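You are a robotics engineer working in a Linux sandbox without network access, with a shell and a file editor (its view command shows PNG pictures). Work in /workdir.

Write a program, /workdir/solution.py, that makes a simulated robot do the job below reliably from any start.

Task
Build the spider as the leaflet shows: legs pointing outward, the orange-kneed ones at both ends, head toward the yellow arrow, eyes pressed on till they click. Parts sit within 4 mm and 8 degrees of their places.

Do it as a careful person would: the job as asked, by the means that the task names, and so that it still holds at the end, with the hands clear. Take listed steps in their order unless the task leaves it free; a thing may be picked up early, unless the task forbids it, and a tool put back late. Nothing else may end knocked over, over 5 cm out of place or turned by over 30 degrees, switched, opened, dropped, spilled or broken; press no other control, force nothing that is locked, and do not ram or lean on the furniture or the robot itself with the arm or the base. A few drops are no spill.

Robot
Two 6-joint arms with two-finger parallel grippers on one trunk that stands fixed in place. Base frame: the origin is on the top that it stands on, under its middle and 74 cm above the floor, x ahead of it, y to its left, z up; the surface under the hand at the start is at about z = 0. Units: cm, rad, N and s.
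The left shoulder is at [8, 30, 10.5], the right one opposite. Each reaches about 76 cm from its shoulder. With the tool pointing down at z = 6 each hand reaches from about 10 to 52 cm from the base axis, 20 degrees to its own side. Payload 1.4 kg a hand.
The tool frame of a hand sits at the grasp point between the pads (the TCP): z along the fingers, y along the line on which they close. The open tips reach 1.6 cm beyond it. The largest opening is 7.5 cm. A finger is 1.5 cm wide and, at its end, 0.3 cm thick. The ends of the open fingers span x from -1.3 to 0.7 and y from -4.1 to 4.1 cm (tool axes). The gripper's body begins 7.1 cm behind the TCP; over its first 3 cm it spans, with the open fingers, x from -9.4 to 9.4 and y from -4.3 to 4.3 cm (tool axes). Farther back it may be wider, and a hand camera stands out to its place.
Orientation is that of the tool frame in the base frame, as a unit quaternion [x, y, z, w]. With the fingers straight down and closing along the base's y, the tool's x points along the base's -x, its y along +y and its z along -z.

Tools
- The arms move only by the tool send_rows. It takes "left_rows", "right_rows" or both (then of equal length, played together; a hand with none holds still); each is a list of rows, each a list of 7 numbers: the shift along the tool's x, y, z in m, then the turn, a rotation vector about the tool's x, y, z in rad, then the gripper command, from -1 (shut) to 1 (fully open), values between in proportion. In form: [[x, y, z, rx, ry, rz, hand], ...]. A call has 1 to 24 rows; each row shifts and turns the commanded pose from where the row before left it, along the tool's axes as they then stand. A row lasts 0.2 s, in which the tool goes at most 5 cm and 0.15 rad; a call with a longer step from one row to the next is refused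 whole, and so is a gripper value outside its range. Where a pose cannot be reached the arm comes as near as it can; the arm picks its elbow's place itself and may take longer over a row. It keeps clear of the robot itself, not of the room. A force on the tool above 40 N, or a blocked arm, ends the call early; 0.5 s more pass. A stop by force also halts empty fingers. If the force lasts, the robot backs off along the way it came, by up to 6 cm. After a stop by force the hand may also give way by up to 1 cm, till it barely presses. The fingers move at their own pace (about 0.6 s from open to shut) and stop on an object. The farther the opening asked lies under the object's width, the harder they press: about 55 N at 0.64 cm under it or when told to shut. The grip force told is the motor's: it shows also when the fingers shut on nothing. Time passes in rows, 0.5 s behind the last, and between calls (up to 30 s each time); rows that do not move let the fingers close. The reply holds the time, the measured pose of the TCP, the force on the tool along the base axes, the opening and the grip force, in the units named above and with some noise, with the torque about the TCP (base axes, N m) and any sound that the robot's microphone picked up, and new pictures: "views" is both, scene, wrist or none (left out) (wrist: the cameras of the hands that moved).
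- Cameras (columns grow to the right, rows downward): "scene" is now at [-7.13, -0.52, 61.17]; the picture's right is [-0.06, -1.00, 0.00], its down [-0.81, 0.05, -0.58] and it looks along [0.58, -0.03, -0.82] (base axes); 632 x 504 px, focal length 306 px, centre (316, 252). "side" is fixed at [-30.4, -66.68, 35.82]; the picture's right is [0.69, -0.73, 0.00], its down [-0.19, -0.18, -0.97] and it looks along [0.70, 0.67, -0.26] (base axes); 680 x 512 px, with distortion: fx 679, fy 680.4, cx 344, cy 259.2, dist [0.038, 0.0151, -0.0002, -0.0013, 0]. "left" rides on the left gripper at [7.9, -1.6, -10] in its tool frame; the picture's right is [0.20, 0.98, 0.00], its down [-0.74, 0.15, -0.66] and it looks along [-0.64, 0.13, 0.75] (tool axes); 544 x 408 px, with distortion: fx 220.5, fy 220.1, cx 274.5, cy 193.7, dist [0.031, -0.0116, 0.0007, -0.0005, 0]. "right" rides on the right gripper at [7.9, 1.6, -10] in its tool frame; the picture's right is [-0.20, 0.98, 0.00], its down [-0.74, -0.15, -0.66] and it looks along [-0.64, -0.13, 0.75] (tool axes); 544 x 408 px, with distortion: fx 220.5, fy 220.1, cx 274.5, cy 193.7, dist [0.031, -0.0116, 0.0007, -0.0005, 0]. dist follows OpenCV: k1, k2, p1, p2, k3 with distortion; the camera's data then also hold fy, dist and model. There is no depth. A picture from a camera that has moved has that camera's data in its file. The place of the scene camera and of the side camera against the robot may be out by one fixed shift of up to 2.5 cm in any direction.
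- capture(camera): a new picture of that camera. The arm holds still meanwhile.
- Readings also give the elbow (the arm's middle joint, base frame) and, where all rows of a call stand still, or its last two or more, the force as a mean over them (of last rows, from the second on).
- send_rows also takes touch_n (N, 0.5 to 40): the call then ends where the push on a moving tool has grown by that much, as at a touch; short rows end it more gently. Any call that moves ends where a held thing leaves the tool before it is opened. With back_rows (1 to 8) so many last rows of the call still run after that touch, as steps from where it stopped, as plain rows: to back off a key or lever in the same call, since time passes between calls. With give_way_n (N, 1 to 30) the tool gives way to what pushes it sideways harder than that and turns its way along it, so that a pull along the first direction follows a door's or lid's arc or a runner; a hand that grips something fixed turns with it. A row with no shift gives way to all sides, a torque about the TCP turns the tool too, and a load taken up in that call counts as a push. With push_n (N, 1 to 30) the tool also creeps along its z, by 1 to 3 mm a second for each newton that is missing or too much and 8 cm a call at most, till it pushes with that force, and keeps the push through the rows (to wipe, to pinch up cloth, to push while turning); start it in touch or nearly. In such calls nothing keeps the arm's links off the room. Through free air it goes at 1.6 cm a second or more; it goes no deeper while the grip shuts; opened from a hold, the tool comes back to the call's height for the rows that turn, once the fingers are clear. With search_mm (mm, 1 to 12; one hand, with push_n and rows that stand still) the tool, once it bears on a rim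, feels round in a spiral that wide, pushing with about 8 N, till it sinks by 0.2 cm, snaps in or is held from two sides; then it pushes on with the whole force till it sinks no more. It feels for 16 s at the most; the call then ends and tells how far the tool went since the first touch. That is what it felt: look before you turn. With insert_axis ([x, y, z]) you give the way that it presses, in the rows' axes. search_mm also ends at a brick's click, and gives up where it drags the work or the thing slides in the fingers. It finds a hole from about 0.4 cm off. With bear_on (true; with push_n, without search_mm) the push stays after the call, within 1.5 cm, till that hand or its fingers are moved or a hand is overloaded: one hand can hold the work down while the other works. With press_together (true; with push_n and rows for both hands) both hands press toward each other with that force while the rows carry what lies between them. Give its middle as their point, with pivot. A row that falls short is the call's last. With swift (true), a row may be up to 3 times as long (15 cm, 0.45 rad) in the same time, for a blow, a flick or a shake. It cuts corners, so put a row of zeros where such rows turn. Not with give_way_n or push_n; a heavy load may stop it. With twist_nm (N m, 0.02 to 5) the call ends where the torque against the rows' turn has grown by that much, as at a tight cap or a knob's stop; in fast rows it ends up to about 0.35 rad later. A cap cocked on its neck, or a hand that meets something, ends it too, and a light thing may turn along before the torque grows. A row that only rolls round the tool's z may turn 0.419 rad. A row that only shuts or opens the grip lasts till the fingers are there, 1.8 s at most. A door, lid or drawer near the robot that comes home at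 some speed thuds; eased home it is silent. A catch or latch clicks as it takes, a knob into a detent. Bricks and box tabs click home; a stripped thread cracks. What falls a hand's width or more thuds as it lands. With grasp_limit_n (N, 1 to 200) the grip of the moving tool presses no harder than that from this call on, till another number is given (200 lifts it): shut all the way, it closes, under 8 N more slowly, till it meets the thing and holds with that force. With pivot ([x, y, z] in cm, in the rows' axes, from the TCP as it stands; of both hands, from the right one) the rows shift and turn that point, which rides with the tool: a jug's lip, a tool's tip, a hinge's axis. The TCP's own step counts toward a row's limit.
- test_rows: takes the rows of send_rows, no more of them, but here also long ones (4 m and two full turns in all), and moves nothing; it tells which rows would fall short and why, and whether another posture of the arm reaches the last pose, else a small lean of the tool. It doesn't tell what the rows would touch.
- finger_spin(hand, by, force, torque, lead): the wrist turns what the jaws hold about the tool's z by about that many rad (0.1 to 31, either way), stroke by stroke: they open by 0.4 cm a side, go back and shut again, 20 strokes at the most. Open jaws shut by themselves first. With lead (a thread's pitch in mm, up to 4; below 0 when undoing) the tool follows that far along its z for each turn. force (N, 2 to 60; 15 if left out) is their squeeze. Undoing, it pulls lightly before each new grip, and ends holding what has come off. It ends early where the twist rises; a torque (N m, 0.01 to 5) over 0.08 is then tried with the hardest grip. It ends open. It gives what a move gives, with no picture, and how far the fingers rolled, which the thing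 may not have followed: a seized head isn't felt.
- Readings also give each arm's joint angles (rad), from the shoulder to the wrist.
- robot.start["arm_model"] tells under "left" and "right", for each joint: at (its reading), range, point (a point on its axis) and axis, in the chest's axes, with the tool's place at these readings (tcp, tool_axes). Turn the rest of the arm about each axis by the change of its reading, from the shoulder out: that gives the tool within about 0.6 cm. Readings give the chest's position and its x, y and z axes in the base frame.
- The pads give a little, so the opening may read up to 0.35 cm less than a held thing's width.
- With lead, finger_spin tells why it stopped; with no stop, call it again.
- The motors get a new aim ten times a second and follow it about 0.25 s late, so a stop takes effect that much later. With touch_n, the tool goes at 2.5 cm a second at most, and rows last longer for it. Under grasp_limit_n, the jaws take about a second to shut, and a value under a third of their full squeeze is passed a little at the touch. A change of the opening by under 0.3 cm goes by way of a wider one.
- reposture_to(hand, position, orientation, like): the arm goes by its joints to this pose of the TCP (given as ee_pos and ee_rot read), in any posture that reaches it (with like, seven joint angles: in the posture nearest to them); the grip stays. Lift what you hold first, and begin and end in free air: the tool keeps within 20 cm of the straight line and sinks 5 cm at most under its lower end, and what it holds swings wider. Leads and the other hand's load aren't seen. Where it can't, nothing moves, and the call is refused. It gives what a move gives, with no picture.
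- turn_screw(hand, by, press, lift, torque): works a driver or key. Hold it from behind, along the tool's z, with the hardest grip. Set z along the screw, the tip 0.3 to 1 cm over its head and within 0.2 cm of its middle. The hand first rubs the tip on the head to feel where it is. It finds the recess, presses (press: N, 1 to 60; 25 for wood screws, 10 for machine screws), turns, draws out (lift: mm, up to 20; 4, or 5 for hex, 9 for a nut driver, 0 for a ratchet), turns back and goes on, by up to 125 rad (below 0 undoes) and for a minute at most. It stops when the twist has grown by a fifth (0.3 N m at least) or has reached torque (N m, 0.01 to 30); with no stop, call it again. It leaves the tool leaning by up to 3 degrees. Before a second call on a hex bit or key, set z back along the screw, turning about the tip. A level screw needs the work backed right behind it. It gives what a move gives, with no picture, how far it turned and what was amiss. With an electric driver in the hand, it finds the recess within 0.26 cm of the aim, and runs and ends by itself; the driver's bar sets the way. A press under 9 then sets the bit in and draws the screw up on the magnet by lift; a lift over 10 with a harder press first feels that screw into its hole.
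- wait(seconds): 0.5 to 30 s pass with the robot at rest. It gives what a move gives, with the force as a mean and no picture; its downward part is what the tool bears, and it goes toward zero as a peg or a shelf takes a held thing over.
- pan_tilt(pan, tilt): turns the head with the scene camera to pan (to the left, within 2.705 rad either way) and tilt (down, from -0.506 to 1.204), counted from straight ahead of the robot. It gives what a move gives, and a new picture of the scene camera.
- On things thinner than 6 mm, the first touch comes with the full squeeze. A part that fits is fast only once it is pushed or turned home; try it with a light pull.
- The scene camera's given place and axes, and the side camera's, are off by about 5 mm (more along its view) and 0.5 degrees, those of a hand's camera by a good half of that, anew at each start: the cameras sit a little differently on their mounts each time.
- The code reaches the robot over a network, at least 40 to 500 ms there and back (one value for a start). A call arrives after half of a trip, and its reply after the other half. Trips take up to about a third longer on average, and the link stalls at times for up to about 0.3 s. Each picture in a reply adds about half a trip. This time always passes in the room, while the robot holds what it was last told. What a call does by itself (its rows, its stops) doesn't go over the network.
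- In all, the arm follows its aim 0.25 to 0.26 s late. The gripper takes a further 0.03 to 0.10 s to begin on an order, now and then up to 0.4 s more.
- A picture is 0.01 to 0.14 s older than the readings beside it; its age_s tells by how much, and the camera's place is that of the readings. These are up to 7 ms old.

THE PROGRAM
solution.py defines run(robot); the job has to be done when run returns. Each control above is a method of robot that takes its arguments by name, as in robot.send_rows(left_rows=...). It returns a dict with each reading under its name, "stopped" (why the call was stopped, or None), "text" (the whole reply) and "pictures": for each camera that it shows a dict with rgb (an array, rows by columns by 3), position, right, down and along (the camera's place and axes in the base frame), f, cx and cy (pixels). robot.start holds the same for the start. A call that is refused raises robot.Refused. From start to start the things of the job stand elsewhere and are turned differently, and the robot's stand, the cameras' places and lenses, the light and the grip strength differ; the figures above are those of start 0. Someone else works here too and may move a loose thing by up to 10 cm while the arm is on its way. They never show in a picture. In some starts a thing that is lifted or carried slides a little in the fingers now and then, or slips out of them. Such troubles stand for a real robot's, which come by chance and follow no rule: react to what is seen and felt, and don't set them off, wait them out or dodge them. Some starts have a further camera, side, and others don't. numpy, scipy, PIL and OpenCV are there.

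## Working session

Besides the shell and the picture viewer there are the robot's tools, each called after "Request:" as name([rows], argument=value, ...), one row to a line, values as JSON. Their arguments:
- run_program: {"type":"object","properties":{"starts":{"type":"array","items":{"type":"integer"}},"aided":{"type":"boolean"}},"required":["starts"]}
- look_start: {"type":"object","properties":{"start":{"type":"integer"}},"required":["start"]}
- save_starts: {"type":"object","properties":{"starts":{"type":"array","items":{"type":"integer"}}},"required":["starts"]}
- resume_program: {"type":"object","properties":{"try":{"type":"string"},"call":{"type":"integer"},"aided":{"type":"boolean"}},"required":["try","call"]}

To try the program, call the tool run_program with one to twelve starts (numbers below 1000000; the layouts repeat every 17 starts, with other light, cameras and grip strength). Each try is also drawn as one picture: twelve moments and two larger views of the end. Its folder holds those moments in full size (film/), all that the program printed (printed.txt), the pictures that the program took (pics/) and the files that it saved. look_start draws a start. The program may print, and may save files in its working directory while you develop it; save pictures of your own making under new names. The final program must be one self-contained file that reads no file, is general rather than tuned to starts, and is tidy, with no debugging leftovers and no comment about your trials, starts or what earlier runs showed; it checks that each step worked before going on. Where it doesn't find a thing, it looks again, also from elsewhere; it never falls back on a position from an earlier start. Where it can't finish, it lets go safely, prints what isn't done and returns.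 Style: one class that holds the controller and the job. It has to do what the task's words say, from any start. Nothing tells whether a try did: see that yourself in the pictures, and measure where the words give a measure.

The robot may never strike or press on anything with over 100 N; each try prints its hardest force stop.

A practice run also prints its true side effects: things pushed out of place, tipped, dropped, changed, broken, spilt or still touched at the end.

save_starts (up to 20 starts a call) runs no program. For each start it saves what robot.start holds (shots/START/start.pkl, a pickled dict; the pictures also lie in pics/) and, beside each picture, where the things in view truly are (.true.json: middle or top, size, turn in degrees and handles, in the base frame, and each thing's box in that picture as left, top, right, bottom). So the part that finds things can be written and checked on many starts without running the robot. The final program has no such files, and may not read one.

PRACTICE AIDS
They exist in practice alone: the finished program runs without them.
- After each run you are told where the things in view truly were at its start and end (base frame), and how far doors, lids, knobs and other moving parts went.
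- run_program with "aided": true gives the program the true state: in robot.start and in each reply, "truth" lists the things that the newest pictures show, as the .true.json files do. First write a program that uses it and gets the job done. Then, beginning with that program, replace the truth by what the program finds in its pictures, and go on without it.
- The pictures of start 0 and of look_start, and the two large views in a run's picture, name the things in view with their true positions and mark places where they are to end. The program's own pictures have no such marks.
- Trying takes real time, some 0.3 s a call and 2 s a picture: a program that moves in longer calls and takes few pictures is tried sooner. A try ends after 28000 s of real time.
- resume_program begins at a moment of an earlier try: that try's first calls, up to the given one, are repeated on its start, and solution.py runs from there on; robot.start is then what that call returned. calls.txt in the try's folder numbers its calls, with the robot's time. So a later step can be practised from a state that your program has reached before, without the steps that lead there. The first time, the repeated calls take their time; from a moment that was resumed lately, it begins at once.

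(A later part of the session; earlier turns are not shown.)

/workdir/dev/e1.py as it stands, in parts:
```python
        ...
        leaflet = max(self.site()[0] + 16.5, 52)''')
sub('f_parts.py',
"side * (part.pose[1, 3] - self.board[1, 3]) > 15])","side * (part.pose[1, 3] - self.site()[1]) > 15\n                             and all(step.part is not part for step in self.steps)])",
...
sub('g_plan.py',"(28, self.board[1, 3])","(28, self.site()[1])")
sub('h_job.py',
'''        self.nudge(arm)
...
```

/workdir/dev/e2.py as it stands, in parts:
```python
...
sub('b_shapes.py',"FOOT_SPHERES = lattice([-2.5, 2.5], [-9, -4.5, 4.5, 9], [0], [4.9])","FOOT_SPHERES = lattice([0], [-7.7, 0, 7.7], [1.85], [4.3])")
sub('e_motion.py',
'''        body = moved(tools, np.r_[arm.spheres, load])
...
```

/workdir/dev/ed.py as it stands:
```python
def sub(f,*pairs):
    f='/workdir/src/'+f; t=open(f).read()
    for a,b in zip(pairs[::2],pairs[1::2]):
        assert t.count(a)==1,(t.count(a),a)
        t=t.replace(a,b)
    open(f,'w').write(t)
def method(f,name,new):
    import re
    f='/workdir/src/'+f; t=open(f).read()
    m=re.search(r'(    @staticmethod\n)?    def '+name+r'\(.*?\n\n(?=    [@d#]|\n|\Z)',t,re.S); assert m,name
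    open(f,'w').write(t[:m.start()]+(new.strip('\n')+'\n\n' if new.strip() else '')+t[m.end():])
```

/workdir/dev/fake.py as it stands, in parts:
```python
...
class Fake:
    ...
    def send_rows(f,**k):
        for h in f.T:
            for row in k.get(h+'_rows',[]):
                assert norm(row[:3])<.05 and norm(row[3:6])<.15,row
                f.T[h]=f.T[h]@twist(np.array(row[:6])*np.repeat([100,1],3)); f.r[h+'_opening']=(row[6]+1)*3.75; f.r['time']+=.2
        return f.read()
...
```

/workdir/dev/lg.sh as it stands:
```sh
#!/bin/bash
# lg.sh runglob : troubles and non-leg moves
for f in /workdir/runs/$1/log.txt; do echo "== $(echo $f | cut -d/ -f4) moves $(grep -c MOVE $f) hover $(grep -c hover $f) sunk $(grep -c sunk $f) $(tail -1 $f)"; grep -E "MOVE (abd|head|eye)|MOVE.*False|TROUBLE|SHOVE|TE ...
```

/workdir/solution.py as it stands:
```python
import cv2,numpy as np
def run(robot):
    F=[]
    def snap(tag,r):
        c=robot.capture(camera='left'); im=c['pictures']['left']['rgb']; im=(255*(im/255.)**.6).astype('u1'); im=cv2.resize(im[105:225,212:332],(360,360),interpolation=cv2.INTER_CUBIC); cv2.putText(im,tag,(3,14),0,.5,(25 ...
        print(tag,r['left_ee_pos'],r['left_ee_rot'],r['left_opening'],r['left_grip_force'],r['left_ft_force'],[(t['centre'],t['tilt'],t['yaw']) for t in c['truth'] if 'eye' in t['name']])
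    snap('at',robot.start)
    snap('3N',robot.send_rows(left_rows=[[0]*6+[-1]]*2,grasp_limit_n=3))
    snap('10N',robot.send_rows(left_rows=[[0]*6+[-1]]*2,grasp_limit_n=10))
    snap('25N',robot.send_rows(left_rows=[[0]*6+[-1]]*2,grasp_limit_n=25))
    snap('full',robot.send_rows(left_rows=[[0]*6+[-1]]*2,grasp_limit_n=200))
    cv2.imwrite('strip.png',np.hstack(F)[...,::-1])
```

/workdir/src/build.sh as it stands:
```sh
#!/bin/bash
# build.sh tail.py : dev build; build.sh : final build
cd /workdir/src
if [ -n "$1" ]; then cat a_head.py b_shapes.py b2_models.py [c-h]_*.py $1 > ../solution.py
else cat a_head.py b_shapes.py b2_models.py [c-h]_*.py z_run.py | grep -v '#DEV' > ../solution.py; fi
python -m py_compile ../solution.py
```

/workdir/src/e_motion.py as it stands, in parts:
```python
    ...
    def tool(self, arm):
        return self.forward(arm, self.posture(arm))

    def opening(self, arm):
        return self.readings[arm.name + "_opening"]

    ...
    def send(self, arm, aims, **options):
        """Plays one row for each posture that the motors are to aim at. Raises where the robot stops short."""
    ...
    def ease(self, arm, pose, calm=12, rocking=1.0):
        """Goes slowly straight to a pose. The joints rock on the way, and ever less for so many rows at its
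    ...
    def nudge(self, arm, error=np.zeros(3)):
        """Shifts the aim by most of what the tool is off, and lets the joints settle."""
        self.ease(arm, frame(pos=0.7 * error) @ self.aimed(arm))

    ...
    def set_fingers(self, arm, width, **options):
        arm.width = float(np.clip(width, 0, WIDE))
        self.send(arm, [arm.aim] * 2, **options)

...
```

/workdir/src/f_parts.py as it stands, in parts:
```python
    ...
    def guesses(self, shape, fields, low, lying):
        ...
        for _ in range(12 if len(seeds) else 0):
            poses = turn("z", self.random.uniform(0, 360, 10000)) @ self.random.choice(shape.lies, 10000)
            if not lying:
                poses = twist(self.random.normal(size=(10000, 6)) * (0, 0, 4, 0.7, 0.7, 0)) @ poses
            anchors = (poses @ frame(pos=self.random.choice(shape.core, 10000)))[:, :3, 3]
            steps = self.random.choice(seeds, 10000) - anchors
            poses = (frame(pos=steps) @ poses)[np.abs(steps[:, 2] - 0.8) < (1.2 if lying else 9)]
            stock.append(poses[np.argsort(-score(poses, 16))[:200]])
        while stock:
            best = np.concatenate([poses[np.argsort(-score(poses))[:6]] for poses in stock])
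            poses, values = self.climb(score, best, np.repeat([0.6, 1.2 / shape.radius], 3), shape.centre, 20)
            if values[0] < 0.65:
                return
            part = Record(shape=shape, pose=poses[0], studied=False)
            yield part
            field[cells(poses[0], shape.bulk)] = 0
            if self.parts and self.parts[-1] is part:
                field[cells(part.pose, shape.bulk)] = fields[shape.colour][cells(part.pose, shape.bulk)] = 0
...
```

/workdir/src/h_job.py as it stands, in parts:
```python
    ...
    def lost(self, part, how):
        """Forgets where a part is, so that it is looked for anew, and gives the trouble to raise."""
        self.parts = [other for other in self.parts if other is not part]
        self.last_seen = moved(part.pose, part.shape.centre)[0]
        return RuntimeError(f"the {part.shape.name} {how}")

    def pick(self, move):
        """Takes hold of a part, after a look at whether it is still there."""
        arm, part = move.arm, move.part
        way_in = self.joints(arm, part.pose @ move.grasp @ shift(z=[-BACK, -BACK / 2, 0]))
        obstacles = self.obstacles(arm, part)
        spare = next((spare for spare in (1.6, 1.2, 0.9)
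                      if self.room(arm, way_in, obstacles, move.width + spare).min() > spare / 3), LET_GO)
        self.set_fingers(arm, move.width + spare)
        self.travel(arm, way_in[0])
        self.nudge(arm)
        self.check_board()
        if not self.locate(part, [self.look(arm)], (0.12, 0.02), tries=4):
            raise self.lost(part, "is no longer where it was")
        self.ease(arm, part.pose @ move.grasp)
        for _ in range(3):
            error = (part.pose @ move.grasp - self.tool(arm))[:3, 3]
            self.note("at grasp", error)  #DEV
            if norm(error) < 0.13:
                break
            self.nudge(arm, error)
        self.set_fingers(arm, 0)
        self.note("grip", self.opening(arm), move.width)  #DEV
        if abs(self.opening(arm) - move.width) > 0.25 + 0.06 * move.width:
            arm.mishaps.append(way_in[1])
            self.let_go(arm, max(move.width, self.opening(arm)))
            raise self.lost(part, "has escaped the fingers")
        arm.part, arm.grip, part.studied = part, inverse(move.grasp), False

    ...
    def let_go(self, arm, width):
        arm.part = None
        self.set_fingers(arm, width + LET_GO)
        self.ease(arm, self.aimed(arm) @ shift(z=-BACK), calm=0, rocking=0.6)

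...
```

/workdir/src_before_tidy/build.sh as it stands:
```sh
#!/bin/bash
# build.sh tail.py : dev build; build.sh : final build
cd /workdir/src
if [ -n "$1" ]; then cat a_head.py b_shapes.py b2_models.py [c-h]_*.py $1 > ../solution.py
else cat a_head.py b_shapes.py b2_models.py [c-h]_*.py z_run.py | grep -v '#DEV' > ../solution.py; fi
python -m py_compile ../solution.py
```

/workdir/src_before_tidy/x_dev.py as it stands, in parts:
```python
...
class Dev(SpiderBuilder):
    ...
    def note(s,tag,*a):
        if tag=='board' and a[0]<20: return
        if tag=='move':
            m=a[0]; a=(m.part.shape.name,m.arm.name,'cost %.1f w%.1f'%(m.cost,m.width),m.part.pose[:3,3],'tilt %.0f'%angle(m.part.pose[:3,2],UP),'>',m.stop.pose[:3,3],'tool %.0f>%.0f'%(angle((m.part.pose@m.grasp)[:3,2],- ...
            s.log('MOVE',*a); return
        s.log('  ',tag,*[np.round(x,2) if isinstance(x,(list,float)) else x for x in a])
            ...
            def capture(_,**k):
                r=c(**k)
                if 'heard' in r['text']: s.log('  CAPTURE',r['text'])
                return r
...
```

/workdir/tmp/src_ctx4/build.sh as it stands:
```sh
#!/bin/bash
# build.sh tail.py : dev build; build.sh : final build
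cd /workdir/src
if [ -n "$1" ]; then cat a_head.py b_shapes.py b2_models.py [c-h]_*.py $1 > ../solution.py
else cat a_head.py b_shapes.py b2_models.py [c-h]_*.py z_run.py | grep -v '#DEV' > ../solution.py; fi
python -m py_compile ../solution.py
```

Request:
resume_program(try="037_start42503", call=735, aided=true)

```text
start 42503: the program ran to its end; ended at 1712 s after 9 calls; force stops 0; side effects: spider base is still touched; picture: runs/038_start42503/film.png
truly, at the start (base frame, cm): web board middle [33.8, -0.5, 2.6], turned -93.0 degrees; long spider leg middle [42.9, -31.4, 6.1], turned -6.0 degrees; long spider leg middle [43.4, -27.2, 6.1], turned -6.0 degrees; short spider leg middle [41.2, -35.4, 5.5], turned -6.0 degrees; short spider leg middle [42.5, -22.9, 5.5], turned -6.0 degrees; short spider leg middle [37.7, 22.1, 5.5], turned 2.0 degrees; short spider leg middle [37.3, 30.5, 5.5], turned 2.0 degrees; long spider leg middle [38.9, 26.3, 6.1], turned 2.0 degrees; long spider leg middle [38.5, 34.7, 6.1], turned 2.0 degrees; spider abdomen middle [29.1, -31.2, 4.8], turned 16.0 degrees; spider head middle [12.4, 33.4, 2.0], turned -121.0 degrees; spider eye middle [23.8, 22.0, 2.2], turned -115.0 degrees; spider eye middle [27.1, 16.2, 0.8], turned 114.0 degrees; parts stand middle [36.6, -28.6, 2.4], turned -96.0 degrees; parts stand middle [32.2, 28.1, 2.4], turned -88.0 degrees; yellow plug middle [34.9, -46.0, 0.7], turned 176.0 degrees
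truly, at the end (base frame, cm): web board middle [33.8, -0.5, 2.6], turned -93.0 degrees; long spider leg middle [42.2, 5.0, 6.5], turned 37.0 degrees; long spider leg middle [25.9, 5.6, 6.5], turned 140.0 degrees; short spider leg middle [36.7, 6.5, 5.9], turned 70.0 degrees; short spider leg middle [31.7, 6.7, 5.9], turned 104.0 degrees; short spider leg middle [31.0, -7.5, 5.9], turned -109.0 degrees; short spider leg middle [36.1, -7.7, 5.9], turned -75.0 degrees; long spider leg middle [41.8, -6.4, 6.5], turned -40.0 degrees; long spider leg middle [25.4, -5.8, 6.5], turned -144.0 degrees; spider abdomen middle [44.0, -1.0, 5.4], turned -93.0 degrees; spider head middle [26.2, -0.1, 4.5], turned -93.0 degrees; spider eye middle [26.9, -1.3, 7.3], turned -151.0 degrees; spider eye middle [31.1, 16.2, 0.8], turned 47.0 degrees; parts stand middle [32.2, 28.1, 2.4], turned -88.0 degrees; parts stand middle [36.6, -28.6, 2.4], turned -96.0 degrees; yellow plug middle [34.9, -46.0, 0.7], turned 176.0 degrees
truly, parts that move: brown prop box lid flap turns from 90 (shut) to 0 (open) degrees: 0 at the start, 0 to 0 on the way, 0 at the end; brown prop box right lid wing turns from 90 (shut) to 0 (open) degrees: 0 at the start, 0 to 0 on the way, 0 at the end; brown prop box lid turns from 90 (shut) to 0 (open) degrees: 0 at the start, 0 to 0 on the way, 0 at the end; brown prop box left lid wing turns from 90 (shut) to 0 (open) degrees: 0 at the start, 0 to 0 on the way, 0 at the end
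at [26.83, 16.36, 2.23] [-0.269, 0.956, -0.117, 0.028] 2.13 0.0 [-2.8, 7.2, 22.8] [([26.9, -1.3, 7.3], 0, -151.0), ([27.2, 16.0, 0.8], 101, 113.0)]
3N [27.71, 15.96, 2.42] [-0.267, 0.954, -0.128, 0.042] 0.0 46.3 [-4.3, 5.6, 19.6] [([26.9, -1.3, 7.3], 0, -151.0), ([31.1, 16.2, 0.8], 101, 47.0)]
10N [27.71, 15.95, 2.42] [-0.268, 0.954, -0.128, 0.042] 0.0 45.9 [-3.3, 6.7, 20.6] [([26.9, -1.3, 7.3], 0, -151.0), ([31.1, 16.2, 0.8], 101, 47.0)]
25N [27.71, 15.95, 2.42] [-0.268, 0.954, -0.128, 0.042] 0.0 46.1 [-3.8, 6.5, 21.3] [([26.9, -1.3, 7.3], 0, -151.0), ([31.1, 16.2, 0.8], 101, 47.0)]
full [27.71, 15.95, 2.42] [-0.268, 0.954, -0.128, 0.042] 0.0 45.2 [-3.8, 5.7, 21.2] [([26.9, -1.3, 7.3], 0, -151.0), ([31.1, 16.2, 0.8], 101, 47.0)]
```

View /workdir/runs/038_start42503/strip.png

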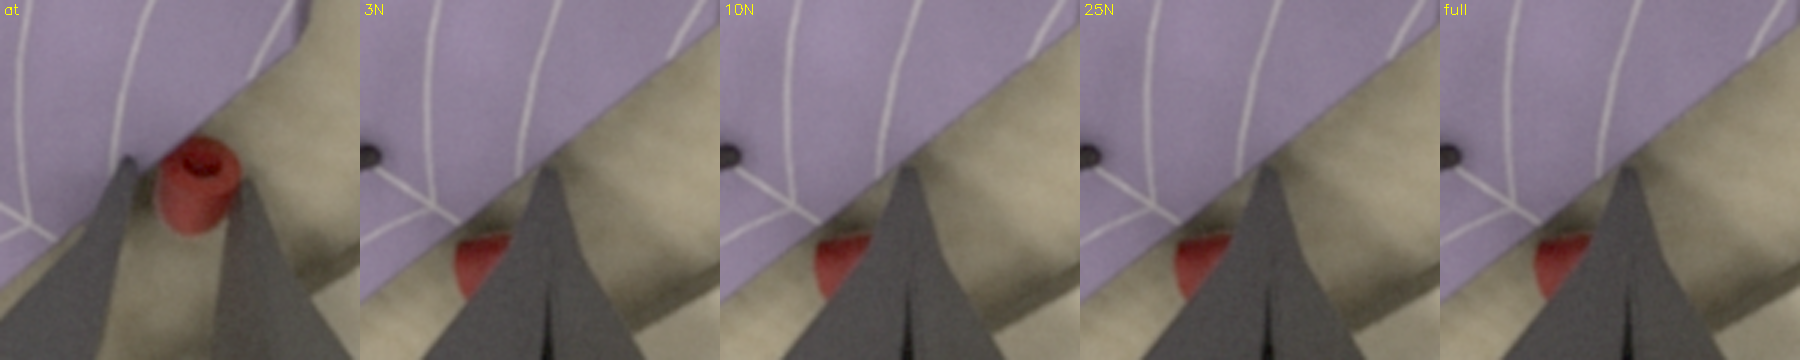

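```bash
cd /workdir && cp tmp/final_v1.py solution.py; grep -l grasp_limit runs/*/solution.py | head; grep -h grasp_limit runs/*/solution.py | sort | uniq -c | cut -c1-220
```

```text
runs/038_start42503/solution.py
      1     snap('10N',robot.send_rows(left_rows=[[0]*6+[-1]]*2,grasp_limit_n=10))
      1     snap('25N',robot.send_rows(left_rows=[[0]*6+[-1]]*2,grasp_limit_n=25))
      1     snap('3N',robot.send_rows(left_rows=[[0]*6+[-1]]*2,grasp_limit_n=3))
      1     snap('full',robot.send_rows(left_rows=[[0]*6+[-1]]*2,grasp_limit_n=200))
```

```bash
cd /workdir && cat > solution.py <<'E'
import cv2,numpy as np
def run(robot):
    F=[]
    def snap(tag,r):
        c=robot.capture(camera='left'); im=c['pictures']['left']['rgb']; im=(255*(im/255.)**.6).astype('u1'); im=cv2.resize(im[105:225,212:332],(240,240),interpolation=cv2.INTER_CUBIC); cv2.putText(im,tag,(3,14),0,.5,(255,255,0),1); F.append(im)
        print(tag,r['time'],r['left_ee_pos'],r['left_opening'],r['left_grip_force'],r['left_ft_force'],r['stopped'],[(t['centre'],t['yaw']) for t in c['truth'] if 'eye' in t['name'] and t['tilt']>5])
    def go(n,x=0,y=0,z=0,w=2.22,**k): return robot.send_rows(left_rows=[[x/n/100,y/n/100,z/n/100,0,0,0,2*w/7.5-1]]*n,**k)
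    snap('relief',go(10,z=-2.6))
    snap('4N',go(2,w=0,grasp_limit_n=4))
    go(2); go(6,z=-1); snap('aside',go(6,y=.7))
    snap('down',go(10,z=2.2))
    snap('4N',go(2,w=0,grasp_limit_n=4))
    snap('full',go(2,w=0,grasp_limit_n=200))
    snap('up',go(6,z=-3,w=0))
    cv2.imwrite('strip.png',np.hstack(F)[...,::-1])
E
```

```text
(no output)
```

Request:
resume_program(try="037_start42503", call=735, aided=true)

```text
start 42503: the program ran to its end; ended at 1724 s after 16 calls; force stops 0; side effects: none; picture: runs/039_start42503/film.png
truly, at the start (base frame, cm): web board middle [33.8, -0.5, 2.6], turned -93.0 degrees; long spider leg middle [42.9, -31.4, 6.1], turned -6.0 degrees; long spider leg middle [43.4, -27.2, 6.1], turned -6.0 degrees; short spider leg middle [41.2, -35.4, 5.5], turned -6.0 degrees; short spider leg middle [42.5, -22.9, 5.5], turned -6.0 degrees; short spider leg middle [37.7, 22.1, 5.5], turned 2.0 degrees; short spider leg middle [37.3, 30.5, 5.5], turned 2.0 degrees; long spider leg middle [38.9, 26.3, 6.1], turned 2.0 degrees; long spider leg middle [38.5, 34.7, 6.1], turned 2.0 degrees; spider abdomen middle [29.1, -31.2, 4.8], turned 16.0 degrees; spider head middle [12.4, 33.4, 2.0], turned -121.0 degrees; spider eye middle [23.8, 22.0, 2.2], turned -115.0 degrees; spider eye middle [27.1, 16.2, 0.8], turned 114.0 degrees; parts stand middle [36.6, -28.6, 2.4], turned -96.0 degrees; parts stand middle [32.2, 28.1, 2.4], turned -88.0 degrees; yellow plug middle [34.9, -46.0, 0.7], turned 176.0 degrees
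truly, at the end (base frame, cm): web board middle [33.8, -0.5, 2.6], turned -93.0 degrees; long spider leg middle [42.2, 5.0, 6.5], turned 37.0 degrees; long spider leg middle [25.9, 5.6, 6.5], turned 140.0 degrees; short spider leg middle [36.7, 6.5, 5.9], turned 70.0 degrees; short spider leg middle [31.7, 6.8, 5.9], turned 104.0 degrees; short spider leg middle [31.0, -7.5, 5.9], turned -109.0 degrees; short spider leg middle [36.1, -7.7, 5.9], turned -75.0 degrees; long spider leg middle [41.8, -6.4, 6.5], turned -40.0 degrees; long spider leg middle [25.4, -5.8, 6.5], turned -144.0 degrees; spider abdomen middle [44.0, -1.0, 5.4], turned -93.0 degrees; spider head middle [26.2, -0.1, 4.5], turned -93.0 degrees; spider eye middle [26.9, -1.3, 7.3], turned -151.0 degrees; spider eye middle [28.5, 16.0, 0.8], turned 110.0 degrees; parts stand middle [32.2, 28.1, 2.4], turned -88.0 degrees; parts stand middle [36.6, -28.6, 2.4], turned -96.0 degrees; yellow plug middle [34.9, -46.0, 0.7], turned 176.0 degrees
relief 1709.7 [26.93, 16.58, 2.47] 2.15 0.7 [0.2, 0.8, -0.1] None [([27.2, 16.0, 0.8], 113.0)]
4N 1711.7 [27.05, 16.9, 2.66] 0.0 0.3 [-1.9, 1.0, 3.4] None [([28.2, 16.1, 0.9], 110.0)]
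aside 1716.5 [26.68, 17.89, 3.13] 2.2 0.0 [3.1, -1.2, -0.4] None [([28.4, 16.0, 0.8], 105.0)]
down 1719.2 [26.34, 17.68, 2.19] 2.19 0.0 [-3.2, 3.3, 11.8] None [([28.2, 16.0, 0.9], 114.0)]
4N 1721.2 [26.63, 17.64, 1.27] 0.0 45.6 [-1.9, 1.4, 4.8] None [([28.5, 16.0, 0.8], 110.0)]
full 1722.3 [26.63, 17.64, 1.27] 0.0 45.9 [-2.0, 1.3, 3.1] None [([28.5, 16.0, 0.8], 110.0)]
up 1724.1 [26.34, 17.97, 3.69] 0.0 46.3 [-2.0, 0.4, -2.0] None [([28.5, 16.0, 0.8], 110.0)]
```

```bash
cd /workdir/dev && python - <<'E'
from ed import *
sub('f_parts.py','        while stock:\n','        while any(map(len, stock)):\n')
sub('h_job.py',
'''        self.ease(arm, part.pose @ move.grasp)
        for _ in range(3):
            error = (part.pose @ move.grasp - self.tool(arm))[:3, 3]
            self.note("at grasp", error)  #DEV
            if norm(error) < 0.13:
                break
            self.nudge(arm, error)
        self.set_fingers(arm, 0)
        self.note("grip", self.opening(arm), move.width)  #DEV
        if abs(self.opening(arm) - move.width) > 0.25 + 0.06 * move.width:
''','''        self.approach(arm, part.pose @ move.grasp)
        if not self.squeeze(arm, move.width):
''',
'''    def pick(self, move):
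''','''    def approach(self, arm, pose):
        """Brings the open fingers round a part. Where something holds them back, they stop pressing on it."""
        self.ease(arm, pose)
        for _ in range(3):
            error = (pose - self.tool(arm))[:3, 3]
            self.note("at grasp", error)  #DEV
            if norm(error) < 0.13:
                return
            self.nudge(arm, error)
        if norm((pose - self.tool(arm))[:3, 3]) > 0.6:
            self.note("RELIEF", (pose - self.tool(arm))[:3, 3])  #DEV
            self.ease(arm, self.tool(arm))

    def squeeze(self, arm, width):
        """Shuts the fingers, gently at first so that a part caught by its rim doesn't shoot off. Tells whether
        they hold something that wide."""
        self.set_fingers(arm, 0, grasp_limit_n=4)
        self.note("touch", self.opening(arm), width)  #DEV
        caught = self.opening(arm) > 0.94 * width - 0.12
        self.set_fingers(arm, 0 if caught else width + LET_GO, grasp_limit_n=200)
        self.note("grip", self.opening(arm), self.readings[arm.name + "_grip_force"])  #DEV
        return caught and abs(self.opening(arm) - width) < 0.25 + 0.06 * width

    def pick(self, move):
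''',
'''            self.let_go(arm, max(move.width, self.opening(arm)))
            raise self.lost(part, "has escaped''','''            self.let_go(arm, max(move.width, self.opening(arm) - arm.width))
            raise self.lost(part, "has escaped''')
E
cd .. && grep -h ' grip ' runs/02[4-9]*/log.txt runs/03*/log.txt | awk '{k=$4; v=$3; if(v>0.1){n[k]++; if(!(k in lo)||v<lo[k])lo[k]=v; if(v>hi[k])hi[k]=v}} END{for(k in n) print k,n[k],lo[k],hi[k], 0.94*k-0.12}'
```

```text
5.7 53 5.4 5.62 5.238
1.2 191 1.09 1.26 1.008
3.8 18 3.61 3.67 3.452
1.05 4 0.89 0.91 0.867
4.65 6 4.64 4.67 4.251
1.62 114 1.5 1.94 1.4028
4.75 34 4.56 4.65 4.345
5.4 6 5.25 5.39 4.956
```

```bash
cd /workdir/dev && python - <<'E'
from ed import *
sub('h_job.py',
'''        self.set_fingers(arm, 0, grasp_limit_n=4)
''','''        self.set_fingers(arm, 0, force=4)
''',
'''        caught = self.opening(arm) > 0.94 * width - 0.12
        self.set_fingers(arm, 0 if caught else width + LET_GO, grasp_limit_n=200)
''','''        if self.opening(arm) < 0.95 * width - 0.13:
            return False
        self.set_fingers(arm, 0)
''','return caught and abs','return abs','self.opening(arm) - arm.width))','self.opening(arm)))')
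method('e_motion.py','set_fingers','''
    def set_fingers(self, arm, width, force=200):
        arm.width = float(np.clip(width, 0, WIDE))
        self.send(arm, [arm.aim] * 2, grasp_limit_n=force)
''')
E
cd .. && src/build.sh x_dev.py && grep -n -A32 'def squeeze' solution.py; rm -rf runs/0[01]*/dump runs/0[01]*/pics runs/02[0-3]*/dump; uptime
```

```text
1493:    def squeeze(self, arm, width):
1494-        """Shuts the fingers, gently at first so that a part caught by its rim doesn't shoot off. Tells whether
1495-        they hold something that wide."""
1496-        self.set_fingers(arm, 0, force=4)
1497-        self.note("touch", self.opening(arm), width)  #DEV
1498-        if self.opening(arm) < 0.95 * width - 0.13:
1499-            return False
1500-        self.set_fingers(arm, 0)
1501-        self.note("grip", self.opening(arm), self.readings[arm.name + "_grip_force"])  #DEV
1502-        return abs(self.opening(arm) - width) < 0.25 + 0.06 * width
1503-
1504-    def pick(self, move):
1505-        """Takes hold of a part, after a look at whether it is still there."""
1506-        arm, part = move.arm, move.part
1507-        way_in = self.joints(arm, part.pose @ move.grasp @ shift(z=[-BACK, -BACK / 2, 0]))
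1508-        obstacles = self.obstacles(arm, part)
1509-        spare = next((spare for spare in (1.6, 1.2, 0.9)
1510-                      if self.room(arm, way_in, obstacles, move.width + spare).min() > spare / 3), LET_GO)
1511-        self.set_fingers(arm, move.width + spare)
1512-        self.travel(arm, way_in[0])
1513-        self.nudge(arm)
1514-        self.check_board()
1515-        if not self.locate(part, [self.look(arm)], (0.12, 0.02), tries=4):
1516-            raise self.lost(part, "is no longer where it was")
1517-        self.approach(arm, part.pose @ move.grasp)
1518-        if not self.squeeze(arm, move.width):
1519-            arm.mishaps.append(way_in[1])
1520-            self.let_go(arm, max(move.width, self.opening(arm)))
1521-            raise self.lost(part, "has escaped the fingers")
1522-        arm.part, arm.grip, part.studied = part, inverse(move.grasp), False
1523-
1524-    def shove(self, part):
1525-        arm, first, last = self.plan_shove(part)
 14:08:25 up 15:59,  0 users,  load average: 0.01, 0.03, 0.02
```

Request:
run_program(starts=[42503,8510])

```text
start 42503: the program ran to its end; ended at 1820 s after 776 calls; force stops 0; side effects: none; picture: runs/040_start42503/film.png
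truly, at the start (base frame, cm): web board middle [33.8, -0.5, 2.6], turned -93.0 degrees; long spider leg middle [42.9, -31.4, 6.1], turned -6.0 degrees; long spider leg middle [43.4, -27.2, 6.1], turned -6.0 degrees; short spider leg middle [41.2, -35.4, 5.5], turned -6.0 degrees; short spider leg middle [42.5, -22.9, 5.5], turned -6.0 degrees; short spider leg middle [37.7, 22.1, 5.5], turned 2.0 degrees; short spider leg middle [37.3, 30.5, 5.5], turned 2.0 degrees; long spider leg middle [38.9, 26.3, 6.1], turned 2.0 degrees; long spider leg middle [38.5, 34.7, 6.1], turned 2.0 degrees; spider abdomen middle [29.1, -31.2, 4.8], turned 16.0 degrees; spider head middle [12.4, 33.4, 2.0], turned -121.0 degrees; spider eye middle [23.8, 22.0, 2.2], turned -115.0 degrees; spider eye middle [27.1, 16.2, 0.8], turned 114.0 degrees; parts stand middle [36.6, -28.6, 2.4], turned -96.0 degrees; parts stand middle [32.2, 28.1, 2.4], turned -88.0 degrees; yellow plug middle [34.9, -46.0, 0.7], turned 176.0 degrees
truly, at the end (base frame, cm): web board middle [33.8, -0.5, 2.6], turned -93.0 degrees; long spider leg middle [42.2, 5.0, 6.5], turned 37.0 degrees; long spider leg middle [25.8, 5.5, 6.5], turned 141.0 degrees; short spider leg middle [36.7, 6.5, 5.9], turned 70.0 degrees; short spider leg middle [31.6, 6.8, 5.9], turned 104.0 degrees; short spider leg middle [36.1, -7.7, 5.9], turned -75.0 degrees; short spider leg middle [31.1, -7.5, 5.9], turned -109.0 degrees; long spider leg middle [25.4, -5.8, 6.5], turned -144.0 degrees; long spider leg middle [41.7, -6.6, 6.5], turned -41.0 degrees; spider abdomen middle [44.0, -0.9, 5.4], turned -92.0 degrees; spider head middle [26.2, -0.1, 4.5], turned -93.0 degrees; spider eye middle [26.9, -1.3, 7.3], turned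 139.0 degrees; spider eye middle [27.0, 1.0, 7.3], turned 99.0 degrees; parts stand middle [32.2, 28.1, 2.4], turned -88.0 degrees; parts stand middle [36.6, -28.6, 2.4], turned -96.0 degrees; yellow plug middle [34.9, -46.0, 0.7], turned 176.0 degrees
truly, parts that move: brown prop box lid flap turns from 90 (shut) to 0 (open) degrees: 0 at the start, 0 to 0 on the way, 0 at the end; brown prop box right lid wing turns from 90 (shut) to 0 (open) degrees: 0 at the start, 0 to 0 on the way, 0 at the end; brown prop box lid turns from 90 (shut) to 0 (open) degrees: 0 at the start, 0 to 0 on the way, 0 at the end; brown prop box left lid wing turns from 90 (shut) to 0 (open) degrees: 0 at the start, 0 to 0 on the way, 0 at the end
the head lies where no hand can get at it
the head had to be pushed out of a corner
The spider is built.

start 8510: the program ran to its end; ended at 1914 s after 786 calls; force stops 0; side effects: none; picture: runs/040_start8510/film.png
truly, at the start (base frame, cm): web board middle [37.6, 0.0, 2.6], turned -90.0 degrees; long spider leg middle [34.9, -30.2, 6.1], turned -1.0 degrees; long spider leg middle [34.9, -26.0, 6.1], turned -1.0 degrees; short spider leg middle [33.5, -34.4, 5.5], turned -1.0 degrees; short spider leg middle [33.6, -21.8, 5.5], turned -1.0 degrees; short spider leg middle [42.8, 23.0, 5.5], turned 0.0 degrees; short spider leg middle [42.8, 31.4, 5.5], turned 0.0 degrees; long spider leg middle [44.2, 27.2, 6.1], turned 0.0 degrees; long spider leg middle [44.1, 35.6, 6.1], turned 0.0 degrees; spider abdomen middle [17.8, -22.9, 4.8], turned 56.0 degrees; spider head middle [23.2, 45.0, 2.1], turned 125.0 degrees; spider eye middle [22.2, 19.6, 1.0], turned -42.0 degrees; spider eye middle [34.5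, 28.9, 2.2], turned -99.0 degrees; parts stand middle [37.6, 29.2, 2.4], turned -90.0 degrees; parts stand middle [28.3, -28.0, 2.4], turned -91.0 degrees; yellow plug middle [34.9, -46.0, 0.7], turned 176.0 degrees
truly, at the end (base frame, cm): web board middle [37.6, 0.0, 2.6], turned -90.0 degrees; long spider leg middle [29.4, 5.7, 6.5], turned 143.0 degrees; long spider leg middle [45.8, 5.7, 6.5], turned 38.0 degrees; short spider leg middle [35.1, 7.1, 5.9], turned 106.0 degrees; short spider leg middle [40.1, 7.1, 5.9], turned 74.0 degrees; short spider leg middle [40.2, -7.1, 5.9], turned -72.0 degrees; short spider leg middle [35.1, -7.1, 5.9], turned -106.0 degrees; long spider leg middle [29.5, -5.7, 6.5], turned -141.0 degrees; long spider leg middle [45.8, -5.7, 6.5], turned -38.0 degrees; spider abdomen middle [47.8, 0.0, 5.4], turned -90.0 degrees; spider head middle [30.0, 0.0, 4.5], turned -90.0 degrees; spider eye middle [30.7, 1.1, 7.3], turned -143.0 degrees; spider eye middle [30.7, -1.2, 7.3], turned -173.0 degrees; parts stand middle [37.6, 29.2, 2.4], turned -90.0 degrees; parts stand middle [28.3, -28.0, 2.4], turned -91.0 degrees; yellow plug middle [34.9, -46.0, 0.7], turned 176.0 degrees
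truly, parts that move: brown prop box lid flap turns from 90 (shut) to 0 (open) degrees: 0 at the start, 0 to 0 on the way, 0 at the end
the eye is no longer where it was
The spider is built.
```

```bash
cd /workdir && dev/lg.sh '040*' 125; for f in runs/040*/log.txt; do grep -E ' touch | grip |RELIEF' $f | awk '{printf "%s %s %s; ", substr($2,1,1),$3,$4}'; echo; done; grep -B8 -A6 'no longer' runs/040_start8510/log.txt | cut -c1-140; top -bn1 | head -12
```

```text
== 040_start42503 moves 15 hover 29 sunk 28 1820 cpu 338.171034357
390 abdomen right 21.6 w5.7 [30.4 -31.7 3.0] tilt 0 > [45. -0.9 3.4] tool 15>15 True
1017 TROUBLE the head lies where no hand can get at it
1150 SHOVE left [13. 28.2 3.2] [13.4 36.4 3.2]
1201 TROUBLE the head had to be pushed out of a corner
1261 head left 66.3 w1.1 [14.6 38.5 2.3] tilt 80 > [13.0 46.5 2.2] tool 19>6 False
1366 head left 38.0 w3.8 [13.0 46.3 2.4] tilt 81 > [30.4 52.0 1.6] tool 29>54 False
1444 head left 16.8 w3.8 [30.6 52.1 2.1] tilt 19 > [28.1 -0.1 3.6] tool 29>22 True
1562 eye left 2.3 w1.6 [25.0 22.1 1.1] tilt 0 > [28.1 -1.3 6.3] tool 30>30 True
1606 TEXT heard: snap
1631 eye left 62.5 w1.9 [27.4 15.8 0.9] tilt 100 > [29.5 56.9 1.0] tool 18>18 False
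1734 eye left 20.7 w1.6 [29.7 56.5 1.4 ] tilt 99 > [28.2 1. 6.3] tool 32>67 True
1800 TEXT heard: snap
== 040_start8510 moves 16 hover 35 sunk 29 1914 cpu 193.400054536
354 abdomen left 19.2 w5.7 [17.7 -23.0 3. ] tilt 0 > [15.4 0.2 1.6 ] tool 49>49 False
443 abdomen right 1.2 w5.7 [14.9 -0.0 1.7] tilt 0 > [46.9 0.6 3.4] tool 30>30 True
1195 head left 50.7 w1.1 [22.0 45.7 3.3] tilt 150 > [27.4 44.9 3.1] tool 37>37 False
1297 head left 38.5 w4.8 [27.3 44.8 3.3] tilt 151 > [14.2 -2.3 1.7] tool 31>35 False
1393 head right 24.5 w4.8 [14.0 -2.6 1.6] tilt 83 > [37.2 -29.2 2.4] tool 15>6 False
1474 head right 11.0 w4.8 [37.1 -29.5 2.4] tilt 62 > [30.0 0.4 3.6] tool 2>60 True
1637 TROUBLE the eye is no longer where it was
1734 eye left 3.6 w1.6 [33.2 29.6 1.3] tilt 0 > [30.1 -0.7 6.2] tool 30>30 True
1794 TEXT heard: snap
1824 eye left 7.1 w1.6 [14.2 19.1 0.1] tilt 0 > [30.0 1.5 6.3 ] tool 8>8 True
1882 TEXT heard: snap
t 5.64 5.7; g 5.57 55.0; t 1.22 1.2; g 1.12 60.3; t 1.22 1.2; g 1.14 54.0; t 1.31 1.2; g 1.2 59.3; t 1.31 1.2; g 1.22 48.9; t 1.29 1.2; g 1.2 60.2; t 1.29 1.2; g 1.2 60.0; t 1.29 1.2; g 1.2 51.8; t 1.29 1.2; g 1.2 52.7; t 0.97 1.05; g 0.89 59.8; t 3.72 3.8; g 3.63 54.4; t 3.72 3.8; g 3.63 54.1; t 1.65 1.62; g 1.58 60.4; t 1.94 1.9; g 1.84 53.7; t 1.63 1.62; g 1.56 59.8; 
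t 5.59 5.7; g 5.51 48.7; t 5.65 5.7; g 5.54 44.7; t 1.21 1.2; g 1.15 49.5; t 1.22 1.2; g 1.15 49.6; t 1.3 1.2; g 1.21 45.9; t 1.26 1.2; g 1.19 50.1; t 1.26 1.2; g 1.19 45.5; t 1.3 1.2; g 1.21 49.5; t 1.28 1.2; g 1.2 44.5; t 1.28 1.2; g 1.19 49.9; t 0.96 1.05; g 0.91 50.3; t 4.72 4.75; g 4.63 45.5; t 4.69 4.75; g 4.63 48.7; t 4.72 4.75; g 4.63 45.4; t 1.64 1.62; g 1.57 46.6; t 1.66 1.62; g 1.58 50.1; 
1587      #46 locate head 0.82 [1, 0] [ 0.02 -0.01  0.01  0.08 -0.37  2.51]
1587    left [ 0.02 -0.01  0.01  0.08 -0.37  2.51]
1617      #47 study
1617      identify eye 3 0.00 [21.3 20.   0.9] tilt 24
1617      identify eye 3 0.00 [21.3 20.   0.9] tilt 24
1637      #48 study
1637      identify eye 5 0.00 [21.3 20.   0.9] tilt 24
1637      identify eye 5 0.00 [21.3 20.   0.9] tilt 24
1637 TROUBLE the eye is no longer where it was
1637      #49 trouble
1671      #50 survey
1671      identify eye 6 0.87 [14.1 19.1  1. ] tilt 0
1696      #51 study
1696      identify eye 3 0.86 [33.3 29.6  2.3] tilt 0
1696      identify eye 3 0.86 [33.3 29.6  2.3] tilt 0
top - 14:48:48 up 16:39,  0 users,  load average: 0.33, 0.21, 0.23
Tasks: 80 total, 1 running, 79 sleep, 0 d-sleep, 0 stopped, 0 zombie
%Cpu(s):  2.4 us,  0.0 sy,  0.0 ni, 97.6 id,  0.0 wa,  0.0 hi,  0.0 si,  0.0 st 
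MiB Mem :   3984.7 total,   2769.8 free,    391.4 used,   1082.5 buff/cache     
MiB Swap:      0.0 total,      0.0 free,      0.0 used.   3593.3 avail Mem 

  PID USER      PR  NI    VIRT    RES    SHR S  %CPU  %MEM     TIME+ COMMAND
    1 root      10 -10   66184  14136  10128 S   0.0   0.3   4:19.61 process_a+
    2 root      20   0       0      0      0 S   0.0   0.0   0:00.01 kthreadd
    3 root      20   0       0      0      0 S   0.0   0.0   0:00.00 pool_work+
    4 root       0 -20       0      0      0 I   0.0   0.0   0:00.00 kworker/R+
    5 root       0 -20       0      0      0 I   0.0   0.0   0:00.00 kworker/R+
```

```bash
cd /workdir && src/build.sh && cp solution.py tmp/final_v2.py && grep -c -E 'DEV|self\.note|self\.dump' solution.py; awk 'length>120' solution.py | wc -l; tail -5 solution.py; python -c "
for n in (1708,34009,6811,90112,255013,12254,680015): print(n,n%17)"
```

```text
0
0
        print("Not put in place: " + ", ".join(undone) if undone else "The spider is built.")


def run(robot):
    SpiderBuilder(robot).build()
1708 8
34009 9
6811 11
90112 12
255013 13
12254 14
680015 15
```

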